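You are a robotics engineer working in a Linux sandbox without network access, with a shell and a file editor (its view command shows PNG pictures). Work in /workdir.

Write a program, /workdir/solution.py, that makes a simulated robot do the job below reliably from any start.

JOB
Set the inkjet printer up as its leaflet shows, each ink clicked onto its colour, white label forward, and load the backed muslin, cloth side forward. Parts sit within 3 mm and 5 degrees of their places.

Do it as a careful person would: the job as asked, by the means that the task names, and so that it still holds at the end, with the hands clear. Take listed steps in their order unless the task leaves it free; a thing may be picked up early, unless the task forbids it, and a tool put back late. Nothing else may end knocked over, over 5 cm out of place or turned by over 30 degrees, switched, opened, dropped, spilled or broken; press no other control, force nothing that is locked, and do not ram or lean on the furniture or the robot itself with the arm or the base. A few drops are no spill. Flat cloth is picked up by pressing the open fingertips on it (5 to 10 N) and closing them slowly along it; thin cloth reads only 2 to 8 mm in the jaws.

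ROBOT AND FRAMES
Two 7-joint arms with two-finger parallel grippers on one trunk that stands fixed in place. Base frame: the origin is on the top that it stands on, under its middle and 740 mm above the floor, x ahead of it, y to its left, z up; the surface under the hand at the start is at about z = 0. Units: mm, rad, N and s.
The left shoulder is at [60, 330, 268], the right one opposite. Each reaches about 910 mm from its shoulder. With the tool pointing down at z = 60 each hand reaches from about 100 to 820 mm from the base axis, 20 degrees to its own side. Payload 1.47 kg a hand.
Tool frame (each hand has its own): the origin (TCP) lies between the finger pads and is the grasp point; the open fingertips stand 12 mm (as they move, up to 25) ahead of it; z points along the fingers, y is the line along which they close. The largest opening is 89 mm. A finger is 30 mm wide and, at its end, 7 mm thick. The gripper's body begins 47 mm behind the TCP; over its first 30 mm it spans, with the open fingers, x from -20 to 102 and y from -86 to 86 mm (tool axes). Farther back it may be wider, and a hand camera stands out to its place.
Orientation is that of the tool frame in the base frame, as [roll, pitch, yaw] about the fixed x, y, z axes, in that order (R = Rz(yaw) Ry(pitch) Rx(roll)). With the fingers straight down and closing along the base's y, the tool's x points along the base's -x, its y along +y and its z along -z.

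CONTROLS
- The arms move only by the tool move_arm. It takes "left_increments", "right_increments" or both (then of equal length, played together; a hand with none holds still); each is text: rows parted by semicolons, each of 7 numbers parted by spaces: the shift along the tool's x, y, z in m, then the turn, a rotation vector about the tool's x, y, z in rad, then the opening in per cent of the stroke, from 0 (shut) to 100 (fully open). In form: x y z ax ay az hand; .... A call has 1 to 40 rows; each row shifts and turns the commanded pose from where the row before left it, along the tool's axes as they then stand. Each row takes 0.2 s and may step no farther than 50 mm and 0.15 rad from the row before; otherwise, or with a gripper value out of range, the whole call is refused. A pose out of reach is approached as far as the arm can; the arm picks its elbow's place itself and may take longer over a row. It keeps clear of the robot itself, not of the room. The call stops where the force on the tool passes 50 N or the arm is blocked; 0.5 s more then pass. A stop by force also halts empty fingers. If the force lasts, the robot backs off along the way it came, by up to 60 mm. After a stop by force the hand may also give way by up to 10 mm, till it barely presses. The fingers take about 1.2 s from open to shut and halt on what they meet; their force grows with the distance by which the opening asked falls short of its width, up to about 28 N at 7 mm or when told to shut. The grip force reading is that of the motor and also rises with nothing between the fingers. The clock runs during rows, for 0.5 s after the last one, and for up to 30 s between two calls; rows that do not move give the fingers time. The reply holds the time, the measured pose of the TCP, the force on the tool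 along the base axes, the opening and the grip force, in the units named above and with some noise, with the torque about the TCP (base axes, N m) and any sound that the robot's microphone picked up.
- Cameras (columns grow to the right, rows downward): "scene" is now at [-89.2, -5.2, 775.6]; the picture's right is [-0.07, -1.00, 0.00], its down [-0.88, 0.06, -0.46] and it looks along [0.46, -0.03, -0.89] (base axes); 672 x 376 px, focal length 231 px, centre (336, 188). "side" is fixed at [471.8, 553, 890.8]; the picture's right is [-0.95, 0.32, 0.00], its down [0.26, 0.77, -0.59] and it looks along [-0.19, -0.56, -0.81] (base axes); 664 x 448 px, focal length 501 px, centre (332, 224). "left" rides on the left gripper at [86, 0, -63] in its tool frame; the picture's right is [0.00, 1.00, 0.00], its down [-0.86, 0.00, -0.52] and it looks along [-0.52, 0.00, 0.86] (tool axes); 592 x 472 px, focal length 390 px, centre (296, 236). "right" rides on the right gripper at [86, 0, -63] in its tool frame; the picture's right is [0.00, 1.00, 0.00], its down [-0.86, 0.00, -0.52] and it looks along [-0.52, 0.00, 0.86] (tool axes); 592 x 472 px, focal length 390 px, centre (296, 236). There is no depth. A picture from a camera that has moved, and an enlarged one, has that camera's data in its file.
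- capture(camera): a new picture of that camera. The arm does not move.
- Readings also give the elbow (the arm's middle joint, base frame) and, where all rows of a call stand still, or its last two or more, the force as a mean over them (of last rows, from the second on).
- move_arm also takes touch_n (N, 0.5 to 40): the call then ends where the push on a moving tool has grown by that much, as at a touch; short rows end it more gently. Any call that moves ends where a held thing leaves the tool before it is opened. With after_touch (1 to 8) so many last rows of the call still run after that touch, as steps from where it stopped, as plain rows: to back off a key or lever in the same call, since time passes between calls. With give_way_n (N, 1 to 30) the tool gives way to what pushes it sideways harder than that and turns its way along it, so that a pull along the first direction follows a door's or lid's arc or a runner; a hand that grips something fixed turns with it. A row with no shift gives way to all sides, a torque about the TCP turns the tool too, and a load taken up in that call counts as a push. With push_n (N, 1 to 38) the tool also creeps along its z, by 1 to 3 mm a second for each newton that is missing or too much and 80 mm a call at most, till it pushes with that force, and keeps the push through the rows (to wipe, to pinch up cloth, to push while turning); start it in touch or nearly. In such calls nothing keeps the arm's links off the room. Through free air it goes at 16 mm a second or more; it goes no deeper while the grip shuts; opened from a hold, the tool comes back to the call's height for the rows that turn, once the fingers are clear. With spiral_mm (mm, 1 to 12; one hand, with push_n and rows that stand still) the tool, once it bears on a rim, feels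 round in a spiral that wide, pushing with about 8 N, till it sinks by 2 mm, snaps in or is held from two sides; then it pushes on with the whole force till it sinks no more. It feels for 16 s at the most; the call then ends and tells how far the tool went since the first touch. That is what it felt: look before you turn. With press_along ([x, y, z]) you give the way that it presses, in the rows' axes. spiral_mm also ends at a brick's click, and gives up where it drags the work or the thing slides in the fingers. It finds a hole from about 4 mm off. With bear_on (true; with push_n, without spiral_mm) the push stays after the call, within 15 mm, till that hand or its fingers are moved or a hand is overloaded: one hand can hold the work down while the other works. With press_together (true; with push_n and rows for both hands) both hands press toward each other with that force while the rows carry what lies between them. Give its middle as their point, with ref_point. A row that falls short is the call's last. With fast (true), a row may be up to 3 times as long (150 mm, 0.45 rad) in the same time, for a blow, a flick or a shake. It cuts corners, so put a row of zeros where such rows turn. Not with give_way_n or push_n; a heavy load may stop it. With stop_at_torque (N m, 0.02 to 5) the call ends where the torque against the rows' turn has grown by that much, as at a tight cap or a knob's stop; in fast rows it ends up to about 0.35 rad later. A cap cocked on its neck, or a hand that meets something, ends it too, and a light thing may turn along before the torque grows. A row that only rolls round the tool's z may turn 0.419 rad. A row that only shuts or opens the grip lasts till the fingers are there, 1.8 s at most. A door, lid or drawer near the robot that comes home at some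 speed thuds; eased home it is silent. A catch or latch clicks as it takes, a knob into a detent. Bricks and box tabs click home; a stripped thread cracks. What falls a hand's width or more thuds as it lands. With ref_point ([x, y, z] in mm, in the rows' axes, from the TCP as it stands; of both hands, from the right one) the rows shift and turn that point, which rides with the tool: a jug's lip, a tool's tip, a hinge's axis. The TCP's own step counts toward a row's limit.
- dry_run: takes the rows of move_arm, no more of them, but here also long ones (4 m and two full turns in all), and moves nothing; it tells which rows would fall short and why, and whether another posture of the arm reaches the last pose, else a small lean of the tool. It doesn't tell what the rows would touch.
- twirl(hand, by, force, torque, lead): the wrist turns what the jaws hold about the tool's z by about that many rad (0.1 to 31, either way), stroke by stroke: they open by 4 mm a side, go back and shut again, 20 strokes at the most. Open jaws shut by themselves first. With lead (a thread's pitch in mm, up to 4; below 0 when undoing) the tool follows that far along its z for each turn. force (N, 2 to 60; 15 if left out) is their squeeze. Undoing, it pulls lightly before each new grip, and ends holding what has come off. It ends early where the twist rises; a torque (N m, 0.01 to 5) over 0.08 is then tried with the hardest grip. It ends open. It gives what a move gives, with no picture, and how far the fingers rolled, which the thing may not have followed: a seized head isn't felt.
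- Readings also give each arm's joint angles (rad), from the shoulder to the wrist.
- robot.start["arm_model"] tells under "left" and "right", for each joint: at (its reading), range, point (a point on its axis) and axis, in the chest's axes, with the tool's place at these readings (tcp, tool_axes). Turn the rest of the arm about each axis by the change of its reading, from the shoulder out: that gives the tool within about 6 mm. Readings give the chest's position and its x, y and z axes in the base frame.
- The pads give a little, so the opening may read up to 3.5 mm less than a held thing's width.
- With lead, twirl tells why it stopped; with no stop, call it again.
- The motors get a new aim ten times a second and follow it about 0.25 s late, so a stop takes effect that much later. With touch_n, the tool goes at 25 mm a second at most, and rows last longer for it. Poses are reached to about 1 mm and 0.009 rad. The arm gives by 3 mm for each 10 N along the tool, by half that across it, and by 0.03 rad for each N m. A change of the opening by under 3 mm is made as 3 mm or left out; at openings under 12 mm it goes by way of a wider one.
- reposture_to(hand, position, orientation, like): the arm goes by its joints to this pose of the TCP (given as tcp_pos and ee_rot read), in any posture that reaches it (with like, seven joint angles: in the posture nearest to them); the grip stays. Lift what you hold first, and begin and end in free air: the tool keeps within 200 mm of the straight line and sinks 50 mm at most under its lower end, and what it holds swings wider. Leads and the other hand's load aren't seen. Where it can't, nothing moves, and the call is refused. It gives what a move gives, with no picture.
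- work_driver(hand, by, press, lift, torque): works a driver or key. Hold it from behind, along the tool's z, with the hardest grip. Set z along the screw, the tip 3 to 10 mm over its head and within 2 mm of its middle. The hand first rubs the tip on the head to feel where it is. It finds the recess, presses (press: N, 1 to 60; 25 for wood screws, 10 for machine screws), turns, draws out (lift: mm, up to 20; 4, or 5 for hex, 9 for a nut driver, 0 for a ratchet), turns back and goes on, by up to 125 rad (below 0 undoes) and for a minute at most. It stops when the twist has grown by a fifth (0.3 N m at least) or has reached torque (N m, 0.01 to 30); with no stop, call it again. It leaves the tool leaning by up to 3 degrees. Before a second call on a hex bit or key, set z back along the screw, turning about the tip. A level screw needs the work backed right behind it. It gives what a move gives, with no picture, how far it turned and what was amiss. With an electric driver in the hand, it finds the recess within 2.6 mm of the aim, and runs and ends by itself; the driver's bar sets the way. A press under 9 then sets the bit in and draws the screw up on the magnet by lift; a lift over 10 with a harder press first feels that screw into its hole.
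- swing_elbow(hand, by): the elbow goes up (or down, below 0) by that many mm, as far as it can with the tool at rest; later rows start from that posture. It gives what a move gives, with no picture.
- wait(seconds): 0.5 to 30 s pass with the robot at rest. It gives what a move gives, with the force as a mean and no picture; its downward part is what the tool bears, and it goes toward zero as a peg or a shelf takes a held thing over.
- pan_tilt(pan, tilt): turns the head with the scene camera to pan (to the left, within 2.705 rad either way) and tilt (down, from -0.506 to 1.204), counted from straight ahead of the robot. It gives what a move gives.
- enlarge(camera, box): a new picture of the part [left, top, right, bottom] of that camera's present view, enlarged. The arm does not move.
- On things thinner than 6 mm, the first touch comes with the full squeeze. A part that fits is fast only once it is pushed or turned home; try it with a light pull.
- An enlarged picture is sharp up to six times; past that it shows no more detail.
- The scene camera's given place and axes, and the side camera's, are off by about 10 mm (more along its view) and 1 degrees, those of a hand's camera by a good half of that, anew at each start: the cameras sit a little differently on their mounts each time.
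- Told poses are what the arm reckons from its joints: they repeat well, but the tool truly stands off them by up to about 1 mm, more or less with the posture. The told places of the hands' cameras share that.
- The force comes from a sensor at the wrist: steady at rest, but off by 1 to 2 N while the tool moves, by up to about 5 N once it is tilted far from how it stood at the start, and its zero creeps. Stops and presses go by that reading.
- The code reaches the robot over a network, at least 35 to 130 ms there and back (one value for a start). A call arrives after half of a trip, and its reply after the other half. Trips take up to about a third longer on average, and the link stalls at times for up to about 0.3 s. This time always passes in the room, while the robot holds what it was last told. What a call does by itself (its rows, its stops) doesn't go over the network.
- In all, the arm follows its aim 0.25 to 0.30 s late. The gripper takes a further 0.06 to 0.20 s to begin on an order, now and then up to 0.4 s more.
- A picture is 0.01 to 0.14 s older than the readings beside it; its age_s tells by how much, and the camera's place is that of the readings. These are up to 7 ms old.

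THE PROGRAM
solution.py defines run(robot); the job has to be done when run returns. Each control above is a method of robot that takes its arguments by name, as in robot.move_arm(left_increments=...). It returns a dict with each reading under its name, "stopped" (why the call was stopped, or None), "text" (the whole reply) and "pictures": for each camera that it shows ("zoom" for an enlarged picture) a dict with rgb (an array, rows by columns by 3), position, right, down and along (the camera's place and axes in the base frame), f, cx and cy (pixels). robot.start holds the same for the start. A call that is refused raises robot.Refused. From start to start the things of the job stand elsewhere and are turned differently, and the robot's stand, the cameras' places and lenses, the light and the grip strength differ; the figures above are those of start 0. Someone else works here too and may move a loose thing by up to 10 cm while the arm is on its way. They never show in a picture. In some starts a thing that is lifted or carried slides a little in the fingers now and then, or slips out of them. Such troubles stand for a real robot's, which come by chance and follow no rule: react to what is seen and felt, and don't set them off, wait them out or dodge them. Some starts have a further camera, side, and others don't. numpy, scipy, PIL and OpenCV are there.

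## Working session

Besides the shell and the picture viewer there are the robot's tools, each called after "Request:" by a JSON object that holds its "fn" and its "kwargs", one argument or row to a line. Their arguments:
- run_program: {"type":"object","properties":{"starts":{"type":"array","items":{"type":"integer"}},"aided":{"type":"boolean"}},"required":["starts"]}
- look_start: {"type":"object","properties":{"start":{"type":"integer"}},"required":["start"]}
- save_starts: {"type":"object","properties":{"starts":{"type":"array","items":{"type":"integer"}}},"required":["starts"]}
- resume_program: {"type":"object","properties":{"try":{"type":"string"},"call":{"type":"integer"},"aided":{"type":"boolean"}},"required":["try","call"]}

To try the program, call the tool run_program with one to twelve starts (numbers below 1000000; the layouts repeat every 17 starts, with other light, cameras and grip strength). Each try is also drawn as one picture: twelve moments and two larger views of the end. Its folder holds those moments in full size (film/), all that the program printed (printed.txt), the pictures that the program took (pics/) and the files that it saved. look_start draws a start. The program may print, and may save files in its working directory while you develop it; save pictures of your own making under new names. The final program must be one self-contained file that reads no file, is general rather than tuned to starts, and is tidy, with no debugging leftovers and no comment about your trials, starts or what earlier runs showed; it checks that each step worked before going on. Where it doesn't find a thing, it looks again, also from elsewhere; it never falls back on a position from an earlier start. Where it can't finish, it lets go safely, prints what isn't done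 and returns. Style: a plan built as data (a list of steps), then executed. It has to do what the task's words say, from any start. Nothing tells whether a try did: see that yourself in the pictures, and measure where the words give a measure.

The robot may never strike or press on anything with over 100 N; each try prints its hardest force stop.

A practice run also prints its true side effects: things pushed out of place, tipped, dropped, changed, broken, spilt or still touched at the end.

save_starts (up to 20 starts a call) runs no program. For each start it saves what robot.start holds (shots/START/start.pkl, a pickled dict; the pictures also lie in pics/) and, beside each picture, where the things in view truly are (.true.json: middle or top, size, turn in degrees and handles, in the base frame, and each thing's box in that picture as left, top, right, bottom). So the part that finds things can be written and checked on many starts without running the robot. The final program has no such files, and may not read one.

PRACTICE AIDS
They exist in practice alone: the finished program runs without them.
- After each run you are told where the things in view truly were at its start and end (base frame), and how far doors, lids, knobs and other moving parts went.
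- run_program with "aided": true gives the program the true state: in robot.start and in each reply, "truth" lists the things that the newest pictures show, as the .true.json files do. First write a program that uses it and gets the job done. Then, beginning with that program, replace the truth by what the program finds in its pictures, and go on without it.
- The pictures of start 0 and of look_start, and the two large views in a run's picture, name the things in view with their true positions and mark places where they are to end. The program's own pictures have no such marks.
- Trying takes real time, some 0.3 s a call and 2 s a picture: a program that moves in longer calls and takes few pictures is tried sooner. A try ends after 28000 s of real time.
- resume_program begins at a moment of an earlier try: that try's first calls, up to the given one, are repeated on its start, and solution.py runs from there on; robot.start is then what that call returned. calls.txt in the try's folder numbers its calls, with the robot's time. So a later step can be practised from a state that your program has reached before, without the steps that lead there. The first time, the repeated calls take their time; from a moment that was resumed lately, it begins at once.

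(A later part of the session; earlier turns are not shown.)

```bash
cd /workdir; cat src/p1* src/p2* src/p3*
```

```text
"""Set up the inkjet printer as its leaflet shows, and load the backed muslin.

Every thing is known by its shape alone. The hand cameras find the shapes, a planner picks grasps
and resting places that fit between them, and each step of PLAN is checked by touch and by sight.
Lengths are in mm; a pose is a 4 x 4 matrix in the base frame unless its name says otherwise.
"""
import contextlib
import itertools
import math
from dataclasses import dataclass, field, replace

import cv2
import numpy as np
from scipy.optimize import linear_sum_assignment
from scipy.spatial.transform import Rotation


class Trouble(Exception):
    """A move or a step did not go as planned."""


# ---------------------------------------------------------------- geometry

def shift(x=0.0, y=0.0, z=0.0):
    result = np.eye(4)
    result[:3, 3] = x, y, z
    return result


def twist(motion):
    """The pose given by a shift and a rotation vector."""
    result = shift(*motion[:3])
    result[:3, :3] = cv2.Rodrigues(np.array(motion[3:], float))[0]
    return result


def untwist(pose):
    return np.r_[pose[:3, 3], Rotation.from_matrix(pose[:3, :3]).as_rotvec()]


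def turn(axis, degrees):
    return twist(np.eye(6)[3 + 'xyz'.index(axis)] * math.radians(degrees))


def inverse(pose):
    return np.linalg.inv(pose)


def carry(pose, points):
    return np.asarray(points, float) @ pose[:3, :3].T + pose[:3, 3]


def apart(first, second):
    """The distance and the angle in degrees between two poses."""
    motion = untwist(inverse(first) @ second)
    return np.linalg.norm(motion[:3]), math.degrees(np.linalg.norm(motion[3:]))


def unit(vectors):
    return vectors / np.maximum(np.linalg.norm(vectors, axis=-1, keepdims=True), 1e-9)


def dot(first, second):
    return (first * second).sum(-1)


class Boxes:
    """A set of boxes, given by their frames and half sizes. Frames may have leading batch axes."""

    def __init__(self, frames, halves):
        self.frames, self.halves = frames, halves

    @classmethod
    def spanning(cls, *spans):
        """Boxes along the axes, each given as (x0, x1, y0, y1, z0, z1)."""
        spans = np.array(spans, float).reshape(-1, 3, 2)
        frames = np.tile(np.eye(4), (len(spans), 1, 1))
        frames[:, :3, 3] = spans.mean(2)
        return cls(frames, np.abs(spans[..., 1] - spans[..., 0]) / 2)

    def __add__(self, other):
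        return Boxes(np.concatenate([self.frames, other.frames], -3), np.r_[self.halves, other.halves])

    def at(self, poses):
        return Boxes(poses[..., None, :, :] @ self.frames, self.halves)

    def grown(self, by):
        return Boxes(self.frames, self.halves + by)

    def _bounds(self):
        frames = self.frames.reshape(-1, 4, 4)
        halves = np.broadcast_to(self.halves, self.frames.shape[:-2] + (3,)).reshape(-1, 3)
        return frames, halves, dot(np.abs(frames[:, :3, :3]), halves[:, None])

    def clearance(self, other, enough=40.0):
        """The least gap to the other boxes for each batch entry; below zero where they overlap."""
        (fa, ha, reach_a), (fb, hb, reach_b) = self._bounds(), other._bounds()
        close = np.ones((len(fa), len(fb)), bool)
        for k in range(3):
            close &= np.abs(fa[:, k, 3, None] - fb[:, k, 3]) < reach_a[:, k, None] + reach_b[:, k] + enough
        a, b = np.nonzero(close)
        ha, hb = ha[a], hb[b]
        relative = inverse(fa)[a] @ fb[b]
        r, t = relative[:, :3, :3], relative[:, :3, 3]
        size = np.abs(r)
        own_faces = np.abs(t) - ha - dot(size, hb[:, None])
        other_faces = np.abs((t[..., None] * r).sum(1)) - hb - (size * ha[..., None]).sum(1)
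        i, j = [1, 2, 0], [2, 0, 1]
        crossed = (np.abs(t[:, j, None] * r[:, i] - t[:, i, None] * r[:, j])
                   - ha[:, i, None] * size[:, j] - ha[:, j, None] * size[:, i]
                   - hb[:, None, i] * size[:, :, j] - hb[:, None, j] * size[:, :, i])
        crossed /= np.sqrt(np.maximum(1 - r ** 2, 0.01))
        crossed[size > 0.99] = -np.inf
        gaps = np.full(len(fa), enough, float)
        np.minimum.at(gaps, a, np.c_[own_faces, other_faces, crossed.reshape(-1, 9)].max(1))
        return gaps.reshape(self.frames.shape[:-2]).min(-1, initial=enough)

    def hide(self, points, eye):
        """Which of the points cannot be seen from the eye."""
        if not len(points):
            return np.zeros(0, bool)
        middle = points.mean(0)
        spread = np.linalg.norm(points - middle, axis=1).max()
        offsets, ray = self.frames[:, :3, 3] - middle, eye - middle
        nearest = np.clip(offsets @ ray / (ray @ ray), 0, 1)[:, None] * ray
        near = np.linalg.norm(offsets - nearest, axis=1) < spread + np.linalg.norm(self.halves, axis=1)
        frames, halves = self.frames[near], self.halves[near, None] - 0.25
        start = (points - frames[:, None, :3, 3]) @ frames[:, :3, :3]
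        way = (eye - points) @ frames[:, :3, :3] + 1e-9
        first, second = (-halves - start) / way, (halves - start) / way
        enters, leaves = np.minimum(first, second).max(2), np.maximum(first, second).min(2)
        return ((enters < leaves) & (leaves > 0) & (enters < 1)).any(0)


NOTHING = Boxes.spanning()


# ---------------------------------------------------------------- arms

HANDS = ('right', 'left')
FULL_GAP = 88.8
DOWN = turn('y', 180)


def tip_reach(gap):
    """How far the fingertips stand ahead of the tool's origin; they swing on 55 mm links."""
    return math.sqrt(55 ** 2 - (gap / 2 - 8.94) ** 2) - 30.04


def finger_boxes(gap):
    tip, half = tip_reach(gap), gap / 2
    return Boxes.spanning(*[span for s in (-1, 1) for span in (
        (-15, 15, s * half, s * (half + 7), tip - 40, tip),
        (-8, 8, s * (half + 7), s * (half + 13), tip - 40, tip - 10))])


def palm_boxes(gap):
    """The knuckles, the gripper's body and its camera."""
    tip, half = tip_reach(gap), gap / 2
    wide = max(55, min(half + 50, 86))
    knuckles = [(-10, 10, s * half, s * (half + out), tip - 55, tip - back) for s in (-1, 1) for out, back in ((17, 40), (28, 46))]
    return Boxes.spanning(*knuckles,
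                          (-10, 10, -wide, wide, -75, tip - 55), (-28, 28, -54, 54, -80, -47),
                          (-39, 39, -54, 54, -150, -80), (-59, -39, -19, 19, -126, -84), (30, 112, -24, 24, -100, -58))


class Arm:
    """The kinematics of one arm, for many postures at once."""

    def __init__(self, start, hand):
        model, chest = start['arm_model'][hand], np.array(start['chest position'])
        self.known = np.array(model['at'])
        self.low, self.high = np.array(model['range']).T + [[0.04], [-0.04]]
        self.points, self.axes = np.array(model['point']) + chest, unit(np.array(model['axis']))
        self.tool = shift(*(chest + model['tcp']))
        self.tool[:3, :3] = Rotation.from_matrix(np.array(model['tool_axes']).T).as_matrix()
        self.crosses = np.cross(np.eye(3), self.axes[:, None])
        self.foot = self.points[0] * [1, 1, 0]
        self.column = Boxes.spanning((-63, 63, -40, 40, 0, 300), (-40, 40, -63, 63, 0, 300), (-53, 53, -53, 53, 0, 300)
                                     ).at(shift(*self.foot))
        self.links = [self._link(*link) for link in ((1, 1, 2, 65), (3, 3, 4, 58), (5, 5, 6, 42))]

    def _link(self, joint, begin, end, radius):
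        along = self.points[end] - self.points[begin]
        frame = shift(*(self.points[begin] + along / 2))
        across = unit(np.cross(self.axes[joint], along))
        frame[:3, :3] = np.c_[across, np.cross(unit(along), across), unit(along)]
        return joint, frame, [radius, radius, np.linalg.norm(along) / 2 + 0.7 * radius]

    def chain(self, joints):
        """How each link is displaced from the model's posture."""
        angles = (joints - self.known)[..., None, None]
        spins = np.eye(3) + np.sin(angles) * self.crosses + (1 - np.cos(angles)) * (self.crosses @ self.crosses)
        links = np.tile(np.eye(4), (len(joints), 7, 1, 1))
        links[..., :3, :3] = spins
        links[..., :3, 3] = self.points - dot(spins, self.points[:, None])
        for k in range(1, 7):
            links[:, k] = links[:, k - 1] @ links[:, k]
        return links

    def tool_poses(self, joints):
        return self.chain(joints)[:, 6] @ self.tool

    def link_boxes(self, joints, first=0):
        chain, links = self.chain(joints), self.links[first:]
        return Boxes(np.stack([chain[:, joint] @ frame for joint, frame, _ in links], 1),
                     np.array([halves for _, _, halves in links]))

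    def _guess(self, goals):
        place = goals[:, :3, 3] - 247 * goals[:, :3, 2] - self.foot
        joints = np.tile([0, -0.4, 0, 2.3, 0, 1.25, 0], (len(goals), 1))
        joints[:, 0] = self.axes[0, 2] * np.arctan2(place[:, 1], place[:, 0])
        relative = self.tool_poses(joints)[:, :3, :3].transpose(0, 2, 1) @ goals[:, :3, :3]
        roll = np.arctan2(relative[:, 1, 0] - relative[:, 0, 1], relative[:, 0, 0] + relative[:, 1, 1])
        joints[:, 6] = roll * np.sign(self.axes[6] @ self.tool[:3, 2])
        return joints

    def _follow(self, goals, joints, roll='limited'):
        """The postures for the tool poses that lie next to the given ones, and which were reached.

        The last joint is limited to its range, may go round freely, or is held.
        """
        joints = np.array(joints, float)
        low, high = self.low.copy(), self.high.copy()
        if roll == 'free':
            low[6], high[6] = -9, 9
        errors, busy = np.zeros(len(goals)), np.arange(len(goals))
        for step in range(30):
            if not len(busy):
                break
            chain = self.chain(joints[busy])
            tool, goal = chain[:, 6] @ self.tool, goals[busy]
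            axes = dot(chain[..., :3, :3], self.axes[:, None])
            pivots = dot(chain[..., :3, :3], self.points[:, None]) + chain[..., :3, 3]
            jacobian = np.concatenate([np.cross(axes, tool[:, None, :3, 3] - pivots) / 300, axes], 2)
            jacobian[:, 6] *= roll != 'held'
            error = np.c_[(goal - tool)[:, :3, 3] / 300, np.cross(tool[:, :3, :3], goal[:, :3, :3], axis=1).sum(2) / 2]
            errors[busy] = np.abs(goal - tool)[:, :3].max(1).dot([1, 1, 1, 1 / 300])
            pull = joints[busy] * [0, 0, -0.5, 0, 0, 0, 0] * (step < 12 and roll != 'held')
            rest = error - (jacobian * pull[..., None]).sum(1)
            normal = jacobian.transpose(0, 2, 1) @ jacobian + 1e-3 * np.eye(6)
            change = pull + (jacobian @ np.linalg.solve(normal, rest[..., None]))[..., 0]
            largest = np.abs(change).max(1)
            joints[busy] = np.clip(joints[busy] + change / np.maximum(1, largest / 0.4)[:, None], low, high)
            busy = busy[largest > 3e-4]
        joints[:, 6] = (joints[:, 6] + math.pi) % (2 * math.pi) - math.pi
        return joints, errors < 4e-3

    def solve(self, goals, near=None):
        """Elbow-up postures for the tool poses, and which were reached. The elbow swings to spare the last joint."""
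        if near is None:
            joints, reached = self._follow(goals, self._guess(goals), 'free')
        else:
            joints, reached = self._follow(goals, near)
        limit = self.high[6] - 0.05
        over = np.abs(joints[:, 6]) > limit
        joints[:, 6] = np.clip(joints[:, 6], -limit, limit)
        joints[over], reached[over] = self._follow(goals[over], joints[over], 'held')
        return joints, reached

    def strain(self, joints):
        """How awkward the postures are: near a limit, twisted, or with the wrist stretched straight."""
        slack = np.minimum(joints - self.low, self.high - joints)
        return (4 * np.maximum(0, 0.3 - slack).sum(1) + 0.5 * np.abs(joints[:, 2]) + 0.2 * np.abs(joints[:, 4])
                + 3 * np.maximum(0, 0.5 - joints[:, 5]) + 2 * np.maximum(0, 0.6 - joints[:, 3]))


# ---------------------------------------------------------------- shapes

def frame_lines(x0, x1, y0, y1, z, inset=0.0):
    """The four sides of a level rectangle, each stopping short of the corners by the inset."""
    return [((x0 + inset, y, z), (x1 - inset, y, z)) for y in (y0, y1)] + \
           [((x, y0 + inset, z), (x, y1 - inset, z)) for x in (x0, x1)]


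def box_lines(x0, x1, y0, y1, z0, z1):
    return frame_lines(x0, x1, y0, y1, z0) + frame_lines(x0, x1, y0, y1, z1) + \
        [((x, y, z0), (x, y, z1)) for x in (x0, x1) for y in (y0, y1)]


def walls(inner, outer, z0, z1):
    """The four boxes between two level rectangles, each given as (x0, x1, y0, y1)."""
    return [(outer[0], inner[0], *outer[2:], z0, z1), (inner[1], outer[1], *outer[2:], z0, z1),
            (*outer[:2], outer[2], inner[2], z0, z1), (*outer[:2], inner[3], outer[3], z0, z1)]


def centred(x, y, half_x, half_y):
    return x - half_x, x + half_x, y - half_y, y + half_y


def patch(x0, x1, y0, y1, z0, z1):
    """Sample points spread over a flat piece of surface."""
    axes = [np.linspace(a, b, 1 if a == b else 4) for a, b in ((x0, x1), (y0, y1), (z0, z1))]
    return np.array(list(itertools.product(*axes)))


@dataclass(eq=False)
class Grip:
    """The tool's pose in a thing's axes, and how wide the thing is there."""
    pose: np.ndarray
    width: float

    def opening(self, margin):
        return max(self.width + margin, 14)


def pinch(tip, across, width, leans=(0,)):
    """The grips with the fingertips at a point, closing along an axis and leaning about it."""
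    frame = shift(*tip) @ {'x': turn('z', 90), 'y': np.eye(4), 'z': turn('x', 90)}[across]
    return [Grip(frame @ turn('y', 180 + lean) @ turn('z', flip) @ shift(z=-tip_reach(width)), width)
            for lean in leans for flip in (0, 180)]


def box_grips(halves, axes):
    """Grips on a box from all round, with the fingertips stopping short of its far sides."""
    grips = []
    for across, lean in itertools.product(axes, range(0, 360, 15)):
        side, _, ahead = pinch((0, 0, 0), across, 0, [lean])[0].pose[:3, :3].T.round(6)
        tip = np.sign(ahead) * np.minimum(8 * np.abs(ahead), np.array(halves) - 2.5 - 15 * np.abs(side))
        grips += pinch(tip, across, 2 * halves['xyz'.index(across)], [lean])
    return grips


@dataclass(eq=False)
class Shape:
    """A kind of thing, in its own axes.

    spans are the boxes that it fills, and lines and rods the edges that a camera sees of it. It can lie
    in any of the rests. Its outline is alike in all the ways; each of the marks tells those apart by two
    patches and the colour weights in which the first exceeds the second. It is put in its place with one
    of the seating grips, and may be stood on any of its sides with those or the other grips. Edges are
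    sampled at the spacing, and none counts for more than say samples.
    """
    spans: list
    lines: list
    rods: list = ()
    rests: list = (np.eye(4),)
    ways: list = (np.eye(4),)
    marks: list = ()
    seating_grips: list = ()
    other_grips: list = ()
    sides: list = (np.eye(4),)
    period: int = 180
    spacing: float = 3.0
    say: int = 1000
    outline_depth: float = 13.0
    on_tray: tuple = ()
    mistakes: list = (np.eye(4),)

    def __post_init__(self):
        self.solid = Boxes.spanning(*self.spans)
        self.corners = np.array([corner for span in self.spans
                                 for corner in itertools.product(span[0:2], span[2:4], span[4:6])], float)
        self.radius = np.linalg.norm(self.corners, axis=1).max()

    def height(self, pose):
        """How far above its lowest point the thing's origin is."""
        return -(self.corners @ pose[2, :3]).min()

    def edges(self, eye):
        """Points along the edges as seen from the eye, their directions and the line that each lies on."""
        lines = list(self.lines)
        facing = unit(eye * [0, 1, 1])
        across = np.cross([1, 0, 0], facing)
        for x0, x1, radius, ends in self.rods:
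            lines += [((x0, 0, 0) + s * radius * across, (x1, 0, 0) + s * radius * across) for s in (-1, 1)]
            arc = radius * np.array([math.cos(a) * facing + math.sin(a) * across for a in (-0.9, -0.3, 0.3, 0.9)])
            lines += [((x, 0, 0) + a, (x, 0, 0) + b) for x in ends for a, b in zip(arc, arc[1:])]
        begin, end = np.array(lines, float).transpose(1, 0, 2)
        counts = np.maximum(1, np.round(np.linalg.norm(end - begin, axis=1) / self.spacing)).astype(int)
        owner = np.repeat(np.arange(len(lines)), counts)
        share = np.concatenate([(np.arange(n) + 1) / (n + 1) for n in counts])[:, None]
        return begin[owner] + share * (end - begin)[owner], unit(end - begin)[owner], owner


EITHER_END = (np.eye(4), turn('z', 180))
ALL_SIDES = [turn('y', angle) for angle in (0, 90, -90, 180)] + [turn('x', 90), turn('x', -90)]
BRIGHTER, WARMER = np.array([1, 1, 1]) / 3, np.array([1, 0, -1])
SLOTS = (-45, -27, -9, 9, 27, 45)
CAVITY, RECESS = (-109.7, 109.7, -81.8, 47.6), (-114, 114, -86, 52)
CARRIAGE, SOCKET = centred(-35, -36, 59.2, 28.3), centred(72, -36, 21.7, 26.7)
TRAY_FLOOR = 6

PRINTER = Shape(
    spans=walls(RECESS, (-145, 145, -97.5, 97.5), 0, 95) + walls(CAVITY, RECESS, 0, 91) + [(*CAVITY, 0, 34)]
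    + walls(centred(-35, -36, 56, 25), CARRIAGE, 34, 49) + walls(centred(72, -36, 18.5, 23.5), SOCKET, 34, 54)
    + [(*centred(x, 22, 3.1, 9.1), 34, 74) for x in (-82, 82)] + [(-110, 110, -6, 0, 42, 48)],
    lines=frame_lines(-145, 145, -97.5, 97.5, 95, 18) + frame_lines(*RECESS, 95) + frame_lines(*CAVITY, 91)
    + frame_lines(*centred(0, 64, 56.4, 4.1), 95) + frame_lines(*centred(0, 84, 47.7, 4.4), 95)
    + frame_lines(*CARRIAGE, 49) + frame_lines(*SOCKET, 54),
    period=360, spacing=6)

TRAY = Shape(
    spans=[(-125, 125, -140, 140, 0, TRAY_FLOOR)] + walls((-121, 121, -136, 136), (-125, 125, -140, 140), 0, 8.5),
    lines=frame_lines(-125.3, 125.3, -140.3, 140.3, 8.5) + frame_lines(-125.3, 125.3, -140.3, 140.3, 0)
    + frame_lines(-120.7, 120.7, -135.7, 135.7, 8.5),
    spacing=12, outline_depth=3, mistakes=[shift(x, y) for x in (0, -5, 5) for y in (0, -5, 5)])

ROLLER = Shape(
    spans=[(-106, 106, -2.8, 2.8, -2.8, 2.8), (-102, -94, -8, 8, -8, 8)]
    + [(x - 12, x + 12, -6.3, 6.3, -6.3, 6.3) for x in (-42, 0, 42)],
    lines=[],
    rods=[(x - 12, x + 12, 9, (x - 12, x + 12)) for x in (-42, 0, 42)]
    + [(-92, -56, 4, ()), (-28, -14, 4, ()), (14, 28, 4, ()), (56, 106, 4, (106,)), (-102, -94, 11.5, (-102, -94))],
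    ways=EITHER_END, marks=[(patch(-100, -96, -3, 3, 9, 9), patch(96, 100, -1, 1, 3, 3), WARMER)],
    seating_grips=pinch((0, 0, -6.5), 'y', 17.6),
    other_grips=[grip for x in (-42, 0, 42) for grip in pinch((x, 0, -1.5), 'y', 17.6, (-20, 20))],
    period=360, outline_depth=16, on_tray=(0, 105, 22),
    mistakes=[shift(x) @ end for x in (0, -42, 42) for end in EITHER_END])

PAD = Shape(
    spans=[(-18, 18, -23, 23, -22, 22)],
    lines=box_lines(-17.85, 17.85, -22.85, 22.85, -22, 21.9)
    + [((-12, y + side, 22.2), (12, y + side, 22.2)) for y in range(-14, 15, 7) for side in (-2.05, 2.05)],
    rests=[np.eye(4), turn('y', 90)],
    ways=[turn('x', angle) for angle in range(0, 360, 90)],
    marks=[(patch(-9, 9, -14, 7, 22.3, 22.3), patch(-9, 9, -10.5, 10.5, 22.3, 22.3), BRIGHTER)],
    seating_grips=pinch((0, 0, 4), 'x', 36) + pinch((0, 0, 4), 'y', 46) + pinch((0, 0, 7), 'x', 36, (-15, 15)),
    other_grips=box_grips((18, 23, 22), 'xyz'), sides=ALL_SIDES)

HEAD = Shape(
    spans=walls((-53.5, 53.5, -22.5, 22.5), (-55.5, 55.5, -24.5, 24.5), -11, 10.5)
    + [(-55.5, 55.5, -24.5, 24.5, -11, -6)] + [(x + 7.5, x + 10.5, -22, 22, -11, 6.6) for x in SLOTS[:-1]],
    lines=box_lines(-55.5, 55.5, -24.5, 24.5, -11, 10.5)
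    + [((x + side, -20, 6.6), (x + side, 20, 6.6)) for x in SLOTS[:-1] for side in (7.5, 10.5)],
    ways=EITHER_END,
    marks=[(patch(x - 3, x + 3, -14, 0, -5.5, -5.5), patch(-x - 3, -x + 3, -14, 0, -5.5, -5.5), WARMER) for x in SLOTS[3:]],
    seating_grips=[grip for x in (0, -18, 18) for grip in pinch((x, 0, 2.8), 'y', 49)],
    other_grips=box_grips((55.5, 24.5, 10.5), 'yz'), sides=ALL_SIDES,
    mistakes=[shift(x) for x in (0, -18, 18)])

LABEL, BESIDE_LABEL = patch(-3.5, 3.5, -14, -8.5, 20.3, 20.3), patch(-3.5, 3.5, -3, 3, 20.3, 20.3)
CARTRIDGE = Shape(
    spans=[(-7, 7, -21, 21, -20, 20)],
    lines=box_lines(-7, 7, -21, 21, -20, 20),
    rests=[np.eye(4), turn('y', 90)],
    ways=[turn('x', angle) @ end for angle in range(0, 360, 90) for end in EITHER_END],
    marks=[(LABEL, BESIDE_LABEL, BRIGHTER)],
    seating_grips=pinch((0, 0, 12), 'x', 14),
    other_grips=box_grips((7, 21, 20), 'xyz'), sides=ALL_SIDES)
LABELLED_CARTRIDGE = replace(CARTRIDGE, lines=frame_lines(-5.5, 5.5, -19, -5.9, 20.3) + [
    (begin, end) for begin, end in box_lines(-7, 7, -20.87, 20.87, -19.87, 19.87) if end[1] > 0 or begin[2] < 0])

COVER = Shape(
    spans=[(-113.7, 113.7, -68.6, 68.6, -9.5, -6.5), (-28, 28, -7, 7, -7, 9.5)],
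    lines=frame_lines(-113.7, 113.7, -68.6, 68.6, -7) + frame_lines(-28, 28, -6, 6, 8.5, 3),
    seating_grips=pinch((0, 0, -3.5), 'y', 14) + pinch((0, 0, -1), 'y', 14, (-12, 12)) + pinch((0, 0, 1), 'y', 14, (-20, 20)),
    spacing=5, on_tray=(0, -58, 15.5), mistakes=[shift(x, y) for x in (0, -6, 6) for y in (0, -6, 6)])

SUPPORT = Shape(
    spans=[(-60, 60, -1.8, 1.8, -22.5, 52.5), (-45, 45, -1.8, 1.8, -52.5, -22.5)],
    lines=[((s * x0, y, z0), (s * x1, y, z1)) for y in (-1.8, 1.8) for s in (-1, 1) for x0, z0, x1, z1 in (
        (0, 52.5, 46, 52.5), (60, -22, 60, 38))],
    sides=(), seating_grips=pinch((0, 0, 34), 'y', 3.6) + pinch((42, 0, 36), 'y', 3.6, (30, 45)) + pinch((-42, 0, 36), 'y', 3.6, (-30, -45)),
    spacing=4, on_tray=(0, 105, 58.5))

SHEET = Shape(
    spans=[(-52.5, 52.5, -0.65, 0.65, -74, 74)],
    lines=[((-52.5, 0, 74), (52.5, 0, 74))] + [((x, 0, -44), (x, 0, 74)) for x in (-52.5, 52.5)],
    ways=EITHER_END, marks=[(patch(-40, 40, -1, -1, 45, 66), patch(-40, 40, 1, 1, 45, 66), 2 * WARMER)],
    sides=(), seating_grips=pinch((0, 0, 57), 'y', 1.3),
    spacing=5, on_tray=(0, 55, 80))
```

```bash
cd /workdir; cat src/p4* src/p5*
```

```text
# ---------------------------------------------------------------- pictures

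LEVEL, TIPPED = (8, 8, 3, 0.003, 0.003, 0.15), (8, 8, 6, 0.15, 0.15, 0.15)


def camera_frame(data):
    result = shift(*data['position'])
    result[:3, :3] = Rotation.from_matrix(np.array([data['right'], data['down'], data['along']]).T).as_matrix()
    return result


def sample(image, where):
    where = np.asarray(where, np.float32)
    return cv2.remap(image, where[..., 0], where[..., 1], cv2.INTER_LINEAR, borderMode=cv2.BORDER_REPLICATE)


@dataclass
class Camera:
    """Where a camera is said to sit on its tool, and how far it truly sits from there."""
    seat: np.ndarray
    offset: np.ndarray = field(default_factory=lambda: np.eye(4))


class Picture:
    def __init__(self, data, camera, screens):
        self.camera, self.screens, self.told = camera, screens, camera_frame(data)
        self.focal, self.middle = data['f'], np.array([data['cx'], data['cy']]) - 0.5
        self.rgb = cv2.GaussianBlur(np.asarray(data['rgb'], np.float32), (0, 0), 0.7)
        self.size = np.array(self.rgb.shape[1::-1])

    @property
    def frame(self):
        return self.told @ self.camera.offset

    @property
    def eye(self):
        return self.frame[:3, 3]

    def project(self, points):
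        local = carry(inverse(self.frame), points)
        return self.focal * local[..., :2] / np.maximum(local[..., 2:], 1) + self.middle

    def sees(self, points, solids=NOTHING):
        pixels = self.project(points)
        seen = ((pixels > 4) & (pixels < self.size - 5)).all(1)
        seen[seen] = ~(solids + self.screens).hide(points[seen], self.eye)
        return seen

    def colours(self, points):
        return sample(self.rgb, self.project(points)[None])[0]

    def plan_view(self, grid, height, solids=NOTHING):
        """The picture as a map of a level plane, and where that map is valid."""
        points = np.dstack([grid, np.full(grid.shape[:2], height)])
        coarse = points[::6, ::6]
        valid = self.sees(coarse.reshape(-1, 3), solids).reshape(coarse.shape[:2]).astype(np.uint8)
        valid = cv2.erode(valid.repeat(6, 0).repeat(6, 1), np.ones((5, 5), np.uint8))
        return sample(self.rgb, self.project(points)), valid[:len(grid), :grid.shape[1]].astype(np.float32)

    def find_edges(self, points, directions, reach):
        """Search across model edges for picture edges: where they are, their normals and their contrast."""
        pixels = self.project(points)
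        along = unit(self.project(points + directions) - pixels)
        normals = along[:, ::-1] * [1, -1]
        steps = np.arange(-reach - 1.5, reach + 1.51, 0.5)
        lines = pixels[:, None] + normals[:, None] * steps[:, None]
        profile = sum(sample(self.rgb, lines + k * along[:, None]) for k in (-2, -1, 0, 1, 2)) / 5
        slope = np.linalg.norm(profile[:, 2:] - profile[:, :-2], axis=2)
        before, here, after = slope[:, :-2], slope[:, 1:-1], slope[:, 2:]
        contrast = here / (1.5 + 0.02 * profile[:, 2:-2].mean(2))
        merit = np.where((here > before) & (here >= after), np.sqrt(np.minimum(contrast, 9)), 0)
        merit *= np.exp(-(steps[2:-2] / (0.9 * reach)) ** 2)
        best = np.arange(len(points)), merit.argmax(1)
        before, here, after = before[best], here[best], after[best]
        offset = steps[2:-2][best[1]] + np.clip((before - after) / np.minimum(before - 2 * here + after, -1e-6), -1, 1) / 4
        return pixels + normals * offset[:, None], normals, contrast[best] * (merit[best] > 0)


def visible_edges(shape, pose, picture, solids):
    points, directions, owner = shape.edges(carry(inverse(pose), picture.eye))
    seen = picture.sees(carry(pose, points), solids + shape.solid.at(pose))
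    seen &= np.abs(dot(unit(carry(inverse(pose), picture.eye) - points), directions)) < 0.95
    return points[seen], directions[seen], owner[seen]


def match_edges(shape, pose, picture, solids, reach):
    points, directions, owner = visible_edges(shape, pose, picture, solids)
    if len(points) < 6:
        return None
    scale = picture.focal / np.linalg.norm(picture.eye - pose[:3, 3])
    shares = np.minimum(1, shape.say / np.bincount(owner)[owner])
    return (points, shares, *picture.find_edges(carry(pose, points), directions @ pose[:3, :3].T, max(reach * scale, 1.5)))


def fit(shape, pose, pictures, solids, spread=LEVEL, axes=None, reaches=(5, 3, 1.5, 1), camera=None, glimpses=None):
    """Move a shape, by about the spread along and about the axes, until its edges lie on the pictures' edges.

    With a camera given, the way that it sits on its tool is found along with the pose. The edges are
    then matched where each picture by itself showed the thing: at its glimpse, a pose in camera axes.
    """
    pivot = shift(*pose[:3, 3])
    if axes is not None:
        pivot[:3, :3] = axes[:3, :3]
    local = inverse(pivot) @ pose
    spreads = np.r_[spread, (15, 15, 15, 0.02, 0.02, 0.02) if camera else np.full(6, 1e-9)]
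    state = np.r_[np.zeros(6), untwist(camera.offset) if camera else np.zeros(6)]
    for reach in reaches:
        matches = [match_edges(shape, picture.frame @ glimpses[k], picture, solids, 1) if glimpses else
                   match_edges(shape, pose, picture, solids, reach) for k, picture in enumerate(pictures)]
        matches = [(picture, *match) for picture, match in zip(pictures, matches) if match]
        for _ in range(3 if matches else 0):
            normal, pull = np.diag(spreads ** -2.0), state * spreads ** -2.0
            for picture, points, shares, found, normals, contrast in matches:
                world, frame = carry(pose, points), picture.frame
                ahead = carry(inverse(frame), world)
                miss = dot(picture.project(world) - found, normals)
                slope = np.c_[normals, -dot(normals, ahead[:, :2]) / ahead[:, 2]] * picture.focal / ahead[:, 2:]
                push = slope @ frame[:3, :3].T
                rows = np.c_[push @ pivot[:3, :3], np.cross(world - pose[:3, 3], push) @ pivot[:3, :3],
                             -slope, -np.cross(ahead, slope)]
                tolerance = np.maximum(0.25 * reach * picture.focal / ahead[:, 2], 0.5)
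                weight = 0.5 * shares * (contrast > 0.8) * np.minimum(contrast / 3, 1) / (1 + (miss / tolerance) ** 2)
                normal += rows.T @ (rows * weight[:, None])
                pull += rows.T @ (miss * weight)
            state -= np.linalg.solve(normal * np.outer(spreads, spreads), pull * spreads) * spreads
            pose = pivot @ twist(state[:6]) @ local
            if camera:
                camera.offset = twist(state[6:])
    return pose


def agreement(shape, pose, pictures, solids, slack=0.6):
    """The share of the shape's visible edges that the pictures show within the slack, from 0 to 1."""
    votes, total = 0, 12
    for picture in pictures:
        match = match_edges(shape, pose, picture, solids, 2 * slack)
        if match:
            points, shares, found, normals, contrast = match
            allowed = max(slack * picture.focal / np.linalg.norm(picture.eye - pose[:3, 3]), 0.9)
            miss = dot(picture.project(carry(pose, points)) - found, normals)
            votes += (shares * np.clip(contrast - 0.6, 0, 1) / (1 + (miss / allowed) ** 4)).sum()
            total += shares.sum()
    return votes / total


def typical(values):
    """The median of the values that are known, or NaN."""
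    known = [value for value in values if not np.isnan(value).any()]
    return np.median(known, 0) if known else math.nan


def shown_part(points, pose, eye, solids):
    """The points of a patch that an eye has a fair view of; none where that is the smaller part."""
    normal, points = pose[:3, np.ptp(points, axis=0).argmin()], carry(pose, points)
    seen = ~solids.hide(points, eye)
    return points[seen & (seen.mean() > 0.45) & (abs(unit(eye - points[0]) @ normal) > 0.25)]


def patch_colours(points, pose, pictures, solids):
    """The logarithm of a patch's colour in each picture, NaN where it does not show."""
    result = np.full((len(pictures), 3), math.nan)
    for k, picture in enumerate(pictures):
        shown = shown_part(points, pose, picture.eye, solids)
        shown = shown[picture.sees(shown)]
        if len(shown) > 4:
            result[k] = np.log(np.median(picture.colours(shown), 0) + 8)
    return result


def mark_strength(shape, pose, pictures, solids):
    """How plainly the shape's marks show where this pose has them, NaN where they are out of sight."""
    strengths, solids = [], solids + shape.solid.at(pose)
    for *patches, weights in shape.marks:
        first, second = (patch_colours(points, pose, pictures, solids) @ weights for points in patches)
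        strengths.append(typical(first - second))
        if math.isnan(strengths[-1]) and not weights.sum():
            strengths[-1] = typical(first) - typical(second)
    return typical(strengths)


class EdgeMap:
    """The edges that the pictures agree on at each height over an area, for finding outlines in it."""
    BINS = 12

    def __init__(self, pictures, area, cell, solids=NOTHING):
        self.pictures, self.cell, self.solids, self.layers = pictures, cell, solids, {}
        self.grid = np.dstack(np.meshgrid(np.arange(*area[:2], cell), np.arange(*area[2:], cell)))

    def layer(self, height):
        if height not in self.layers:
            total, views = np.zeros((self.BINS,) + self.grid.shape[:2], np.float32), 0.15
            for picture in self.pictures:
                image, valid = picture.plan_view(self.grid, height, self.solids)
                if valid.any():
                    image = cv2.GaussianBlur(np.log(image + 30), (0, 0), 0.7)
                    gx, gy = cv2.Sobel(image, -1, 1, 0, scale=1 / 8), cv2.Sobel(image, -1, 0, 1, scale=1 / 8)
                    xx, yy, xy = (cv2.GaussianBlur(dot(a, b), (0, 0), 0.8) for a, b in ((gx, gx), (gy, gy), (gx, gy)))
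                    power = xx + yy + np.float32(0.035 ** 2)
                    for k in range(self.BINS):
                        angle = 2 * math.pi * k / self.BINS
                        total[k] += valid * np.maximum(((yy - xx) * math.cos(angle) - 2 * xy * math.sin(angle)) / power, 0) ** 2
                    views = views + valid
            self.layers[height] = total / views
        return self.layers[height]

    def search(self, shape, rest, height, count):
        """Where the shape's outline from above, with its origin at that height, matches best: scores and poses."""
        above = carry(inverse(rest), [0, 0, 1e5])
        points, directions, owner = shape.edges(above)
        shown = ~shape.solid.hide(points, above)
        points, directions = carry(rest, points), carry(rest, directions)
        shown &= (np.abs(directions[:, 2]) < 0.5) & (points[:, 2] > points[:, 2].max() - shape.outline_depth)
        shown &= np.arange(len(points)) % max(1, shown.sum() // 45) == 0
        points, directions, owner = points[shown], directions[shown], owner[shown]
        reach = np.linalg.norm(points[:, :2], axis=1).max()
        pad, (rows, columns) = int(reach / self.cell) + 2, self.grid.shape[:2]
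        levels = [int(6 * round((height + z) / 6)) for z in points[:, 2]]
        maps = {z: np.pad(self.layer(z), ((0, 0), (pad, pad), (pad, pad))) for z in set(levels)}
        best, best_yaw = np.zeros((2, rows, columns), np.float32)
        for yaw in np.arange(0, shape.period, math.degrees(2 * self.cell / reach)):
            cells = np.round(carry(turn('z', yaw), points)[:, :2] / self.cell).astype(int) + pad
            bins = np.round((np.degrees(np.arctan2(directions[:, 1], directions[:, 0])) + yaw) * self.BINS / 180)
            score = np.zeros_like(best)
            for line in np.unique(owner):
                members = np.flatnonzero(owner == line)
                score += np.sqrt(len(members) * sum(
                    maps[levels[k]][int(bins[k]) % self.BINS, cells[k, 1]:, cells[k, 0]:][:rows, :columns] for k in members))
            best_yaw[score > best] = yaw
            best = np.maximum(best, score)
        peaks = np.argwhere((best == cv2.dilate(best, np.ones((7, 7), np.uint8))) & (best > 0.3 * len(points)))
        peaks = peaks[np.argsort(-best[tuple(peaks.T)])[:count]]
        return [(best[r, c] / len(points), shift(*self.grid[r, c], height) @ turn('z', best_yaw[r, c]) @ rest) for r, c in peaks]


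def glimpse_printer(picture, area):
    """Where one picture shows the printer, without trusting the camera's place: how well, and the pose."""
    edges, found = EdgeMap([picture], area, 4.0), [(0.0, None)]
    for height, flip in itertools.product((-12, 0, 12), (0, 180)):
        for _, guess in edges.search(PRINTER, np.eye(4), height, 1):
            pose = fit(PRINTER, guess @ turn('z', flip), [picture], NOTHING, (15, 15, 15, 0.03, 0.03, 0.1),
                       reaches=(7, 4, 2.5, 1.5, 1))
            shown = len(visible_edges(PRINTER, pose, picture, NOTHING)[0])
            found.append((agreement(PRINTER, pose, [picture], NOTHING) * min(1, shown / 330), pose))
    return max(found, key=lambda pair: pair[0])


def upright(pose, height):
    return shift(*pose[:2, 3], height) @ turn('z', math.degrees(math.atan2(pose[1, 0], pose[0, 0])))


def calibrate(pictures, area):
    """Find how a camera sits on its tool from its pictures of the printer; give the printer's pose."""
    sightings = [(picture, *glimpse_printer(picture, area)) for picture in pictures]
    sightings = sorted((s for s in sightings if s[1] > 0.6), key=lambda s: -s[1])
    sightings = [s for s in sightings if apart(s[2], sightings[0][2])[1] < 10]
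    if len(sightings) < 3:
        return None
    return fit(PRINTER, upright(sightings[0][2], 0), [s[0] for s in sightings], NOTHING, (30, 30, 1e-3, 1e-4, 1e-4, 0.1),
               reaches=(100, 20, 8, 4), camera=pictures[0].camera, glimpses=[inverse(s[0].frame) @ s[2] for s in sightings])


# ---------------------------------------------------------------- the scene

WORKTOP = (-40, 560, -760, 680)
TABLE = Boxes.spanning((-500, 900, -1300, 1300, -50, 0), (700, 900, -1300, 1300, 0, 900))
TRUNK = Boxes.spanning((-48, 48, -48, 48, 0, 75), (-150, 35, -35, 35, 0, 145), (-160, -50, -45, 45, 0, 900))
UNEXPLORED = Boxes.spanning((140, 700, -900, 900, 0, 160), (520, 700, -900, 900, 0, 270))
UNEXPLORED_SIDE = Boxes.spanning((150, 900, -1300, -530, 0, 900), (-500, 900, -1300, -620, 0, 900))
CRADLES = Boxes.spanning(*[(*centred(x, 0, 3.5, 9.5), -22, 8) for x in (-82, 82)])
RACK = Boxes.spanning((-60, 60, -9, 9, 0, 34))
SEEN, CONFIRMED = 0.42, 0.5


@dataclass(eq=False)
class Thing:
    """One thing: its pose (None while it is lost) and how much a close look has told about it."""
    name: str
    shape: Shape
    pose: np.ndarray = None
    last_place: np.ndarray = None
    inspected: bool = False
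    oriented: bool = False
    clicked: bool = False
    seat: np.ndarray = None
    tint: np.ndarray = None

    @property
    def solid(self):
        return self.shape.solid.at(self.pose)

    @property
    def outline(self):
        return LABELLED_CARTRIDGE if self.shape is CARTRIDGE and self.oriented else self.shape

    def lose(self):
        self.last_place, self.pose, self.tint = self.pose[:3, 3], None, None
        self.inspected = self.oriented = self.clicked = False


def levelled(pose):
    """The pose, turned by the least that brings one of its axes upright."""
    axis = np.abs(pose[2, :3]).argmax()
    tilt = np.cross(pose[:3, axis] * np.sign(pose[2, axis]), [0, 0, 1])
    result = pose.copy()
    result[:3, :3] = cv2.Rodrigues(unit(tilt) * math.asin(np.linalg.norm(tilt)))[0] @ pose[:3, :3]
    return result


def around(place, reach):
    return (max(place[0] - reach, WORKTOP[0]), min(place[0] + reach, WORKTOP[1]),
            max(place[1] - reach, WORKTOP[2]), min(place[1] + reach, WORKTOP[3]))


class Scene:
    """What is known of the room and of the things in it."""

    def __init__(self, things):
        self.things, self.printer, self.trays = things, Thing('printer', PRINTER), []
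        self.keep_out, self.fittings = UNEXPLORED + UNEXPLORED_SIDE, NOTHING

    def bodies(self, without=()):
        """All that is sure to block a view."""
        return sum((thing.solid for thing in (self.printer, *self.things)
                    if thing.pose is not None and thing not in without), TRUNK)

    def solids(self, without=()):
        """All that a hand has to keep clear of."""
        return sum((tray.solid for tray in self.trays), self.bodies(without) + self.fittings + self.keep_out + TABLE)

    def floor(self, place):
        on_tray = any((np.abs(carry(inverse(tray.pose), place)[:2]) < (125, 140)).all() for tray in self.trays)
        return TRAY_FLOOR if on_tray else 0

    def refine(self, thing, guess, pictures, slack=0.6):
        """Fit a thing to the pictures, lying level unless they show it tipped: how well it fits, and the pose."""
        shape, bodies = thing.outline, self.bodies([thing])
        level = fit(shape, levelled(guess), pictures, bodies, reaches=(7, 5, 3, 1.5, 1))
        tipped = fit(shape, guess if apart(guess, level)[1] > 4 else level, pictures, bodies, TIPPED)
        scores = [agreement(shape, pose, pictures, bodies, slack) for pose in (level, tipped)]
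        if scores[1] > scores[0] + 0.06:
            return scores[1], tipped
        level = levelled(level)
        hovers = level[2, 3] - shape.height(level) - self.floor(level[:3, 3])
        return scores[0], shift(z=-hovers * (abs(hovers) < 2.8)) @ level

    def map_trays(self, pictures):
        """Find the trays. The wall and the leaflet are kept clear of by zones beside and behind the right one."""
        bodies, found, self.trays = self.bodies(), [], []
        guesses = EdgeMap(pictures, WORKTOP, 3.0, bodies).search(TRAY, np.eye(4), 0, 7)
        for (_, guess), mistake in itertools.product(guesses, TRAY.mistakes):
            pose = fit(TRAY, guess @ mistake, pictures, bodies, (8, 8, 0.1, 1e-4, 1e-4, 0.1), reaches=(3, 2, 1.5))
            found.append((agreement(TRAY, pose, pictures, bodies, 1.0), upright(pose, 0)))
        for score, pose in sorted(found, key=lambda pair: -pair[0]):
            if score > SEEN and all(apart(pose, other.pose)[0] > 200 for other in (self.printer, *self.trays)):
                self.trays = (self.trays + [Thing('tray', TRAY, pose)])[:2]
        if len(self.trays) < 2:
            return False
        x, y = min((tray.pose[:2, 3] for tray in self.trays), key=lambda place: place[1])
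        wall = Boxes.spanning((150, 900, -1300, y - 430, 0, 900), (-500, 900, -1300, y - 390, 0, 250),
                              (-500, 900, -1300, y - 520, 0, 900))
        leaflet = Boxes.spanning((0, 200, -280, 280, 0, 320)).at(shift(x + 135, y) @ turn('y', 30))
        self.keep_out = wall + leaflet
        return True

    def map_shirt(self, pictures):
        """Add the green heap of cloth, as columns that reach as high as the pictures allow."""
        grid = np.dstack(np.meshgrid(np.arange(*WORKTOP[:2], 16), np.arange(*WORKTOP[2:], 16)))
        tops, bodies = np.zeros(grid.shape[:2]), self.bodies()
        for height in range(10, 120, 20):
            green = views = 0
            for picture in pictures:
                image, _ = picture.plan_view(grid, height)
                points = np.dstack([grid, np.full(tops.shape, height)]).reshape(-1, 3)
                seen = picture.sees(points, bodies).reshape(tops.shape)
                green += seen & (image[..., 1] > 1.1 * image[..., 0]) & (image[..., 1] > 0.93 * image[..., 2])
                views += seen
            filled = ((green > 0.6 * views) & (tops == height - 10)).astype(np.uint8)
            if height == 10:
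                filled = cv2.morphologyEx(filled, cv2.MORPH_OPEN, np.ones((3, 3)))
            tops += 20 * filled
        self.fittings += Boxes.spanning(*[(*centred(*place, 8, 8), 0, top) for place, top in zip(grid[tops > 0], tops[tops > 0])])

    def map_holders(self):
        """Add the cradles and racks that things were found standing in."""
        for thing in self.things:
            if thing.pose is not None and thing.shape is ROLLER and thing.pose[2, 3] > 19:
                self.fittings += CRADLES.at(thing.pose)
            if thing.pose is not None and thing.shape in (SUPPORT, SHEET):
                self.fittings += RACK.at(upright(thing.pose, 0))

    def best_fit(self, thing, guess, pictures, slack=0.6):
        """Refine a guess, and also those that a shape with a repeating outline could be mistaken for."""
        fits = [self.refine(thing, guess @ mistake, pictures, slack) for mistake in thing.shape.mistakes]
        return max(fits, key=lambda pair: pair[0])

    def fits_in(self, thing, pose):
        """Whether a thing could be at a pose without cutting into another."""
        return thing.shape.solid.at(pose).clearance(self.bodies([thing]) + TABLE) > -3.5

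    def _guesses(self, shape, searches, count):
        """Where a thing may be: first in its holder on a tray, then wherever its outline seems to be."""
        if shape.on_tray:
            yield [tray.pose @ end @ shift(*shape.on_tray) for tray in self.trays for end in EITHER_END]
        bodies, guesses = self.bodies(), []
        for (edges, floors, leans), rest in itertools.product(searches, shape.rests):
            peaks = [peak for floor, lean in itertools.product(floors, leans)
                     for peak in edges.search(shape, lean @ rest, shape.height(lean @ rest) + floor, 60 // len(floors))]
            poses = np.reshape([pose for _, pose in sorted(peaks, key=lambda peak: -peak[0])], (-1, 4, 4))
            guesses += list(poses[shape.solid.at(poses).clearance(bodies) > -6][:count])
        yield guesses

    def spot(self, pictures, area, refuted=(), fallen=False):
        """Give each lost thing the best pose that the pictures offer in an area, but none at a refuted place.

        A thing that has fallen is also sought leaning, and on and in the printer.
        """
        edges = EdgeMap(pictures, area, 1.5, self.bodies())
        searches = [(edges, [TRAY_FLOOR - 1], [np.eye(4)])]
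        if fallen:
            inside = EdgeMap(pictures, around(self.printer.pose[:3, 3], 150), 1.5, self.bodies())
            leans = [turn('x', 30) @ turn('z', yaw) for yaw in (0, 90)]
            searches += [(edges, [TRAY_FLOOR - 1], leans), (inside, range(34, 100, 6), [np.eye(4)]), (inside, range(34, 80, 10), leans)]
        for shape in (SHEET, SUPPORT, ROLLER, HEAD, PAD, COVER, CARTRIDGE):
            lost = [thing for thing in self.things if thing.shape is shape and thing.pose is None]
            for guesses in self._guesses(shape, searches, len(lost) + 4) if lost else ():
                fits = [self.best_fit(lost[0], guess, pictures, 1.0) for guess in guesses]
                for score, pose in sorted(fits, key=lambda pair: -pair[0]):
                    fresh = all(np.linalg.norm(pose[:3, 3] - place) > 8 for place in refuted)
                    if lost and score > SEEN and fresh and self.fits_in(lost[0], pose):
                        lost.pop(0).pose = pose
                        note('spotted', pose, score)
                if not lost:
                    break

    def free_places(self, thing, foot):
        """Bare spots at an easy distance from an arm's foot; first those with most room for the thing and the hand."""
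        left = max(tray.pose[1, 3] for tray in self.trays) + 125
        places = np.array([(x, y, self.floor((x, y, 0))) for x in range(80, 440, 15) for y in range(WORKTOP[2], int(left), 15)
                           if 240 < math.hypot(x - foot[0], y - foot[1]) < 450], float)
        half, frames = 0.8 * thing.shape.radius + 5, np.array([shift(*place) for place in places])
        probes = Boxes.spanning((-half, half, -half, half, 0, 1)).at(frames)
        rims = sum((Boxes(tray.solid.frames[1:], tray.solid.halves[1:]) for tray in self.trays), NOTHING)
        others = self.bodies([thing]) + self.fittings + self.keep_out
        room = probes.clearance(others.grown([0, 0, 10]), 45)
        tall = others.frames[:, 2, 3] + others.halves[:, 2] > 60
        headroom = probes.clearance(Boxes(others.frames[tall], others.halves[tall]).grown([0, 0, 10]), 110)
        merit = np.where((probes.clearance(rims) > 3) & (room > 10), room + 0.5 * headroom, -math.inf)
        merit -= 0.02 * np.linalg.norm(places - thing.pose[:3, 3], axis=1)
        chosen = []
        while len(chosen) < 4 and merit.max() > -math.inf:
            chosen.append(places[merit.argmax()])
            merit[np.linalg.norm(places - chosen[-1], axis=1) < 60] = -math.inf
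        return chosen
```

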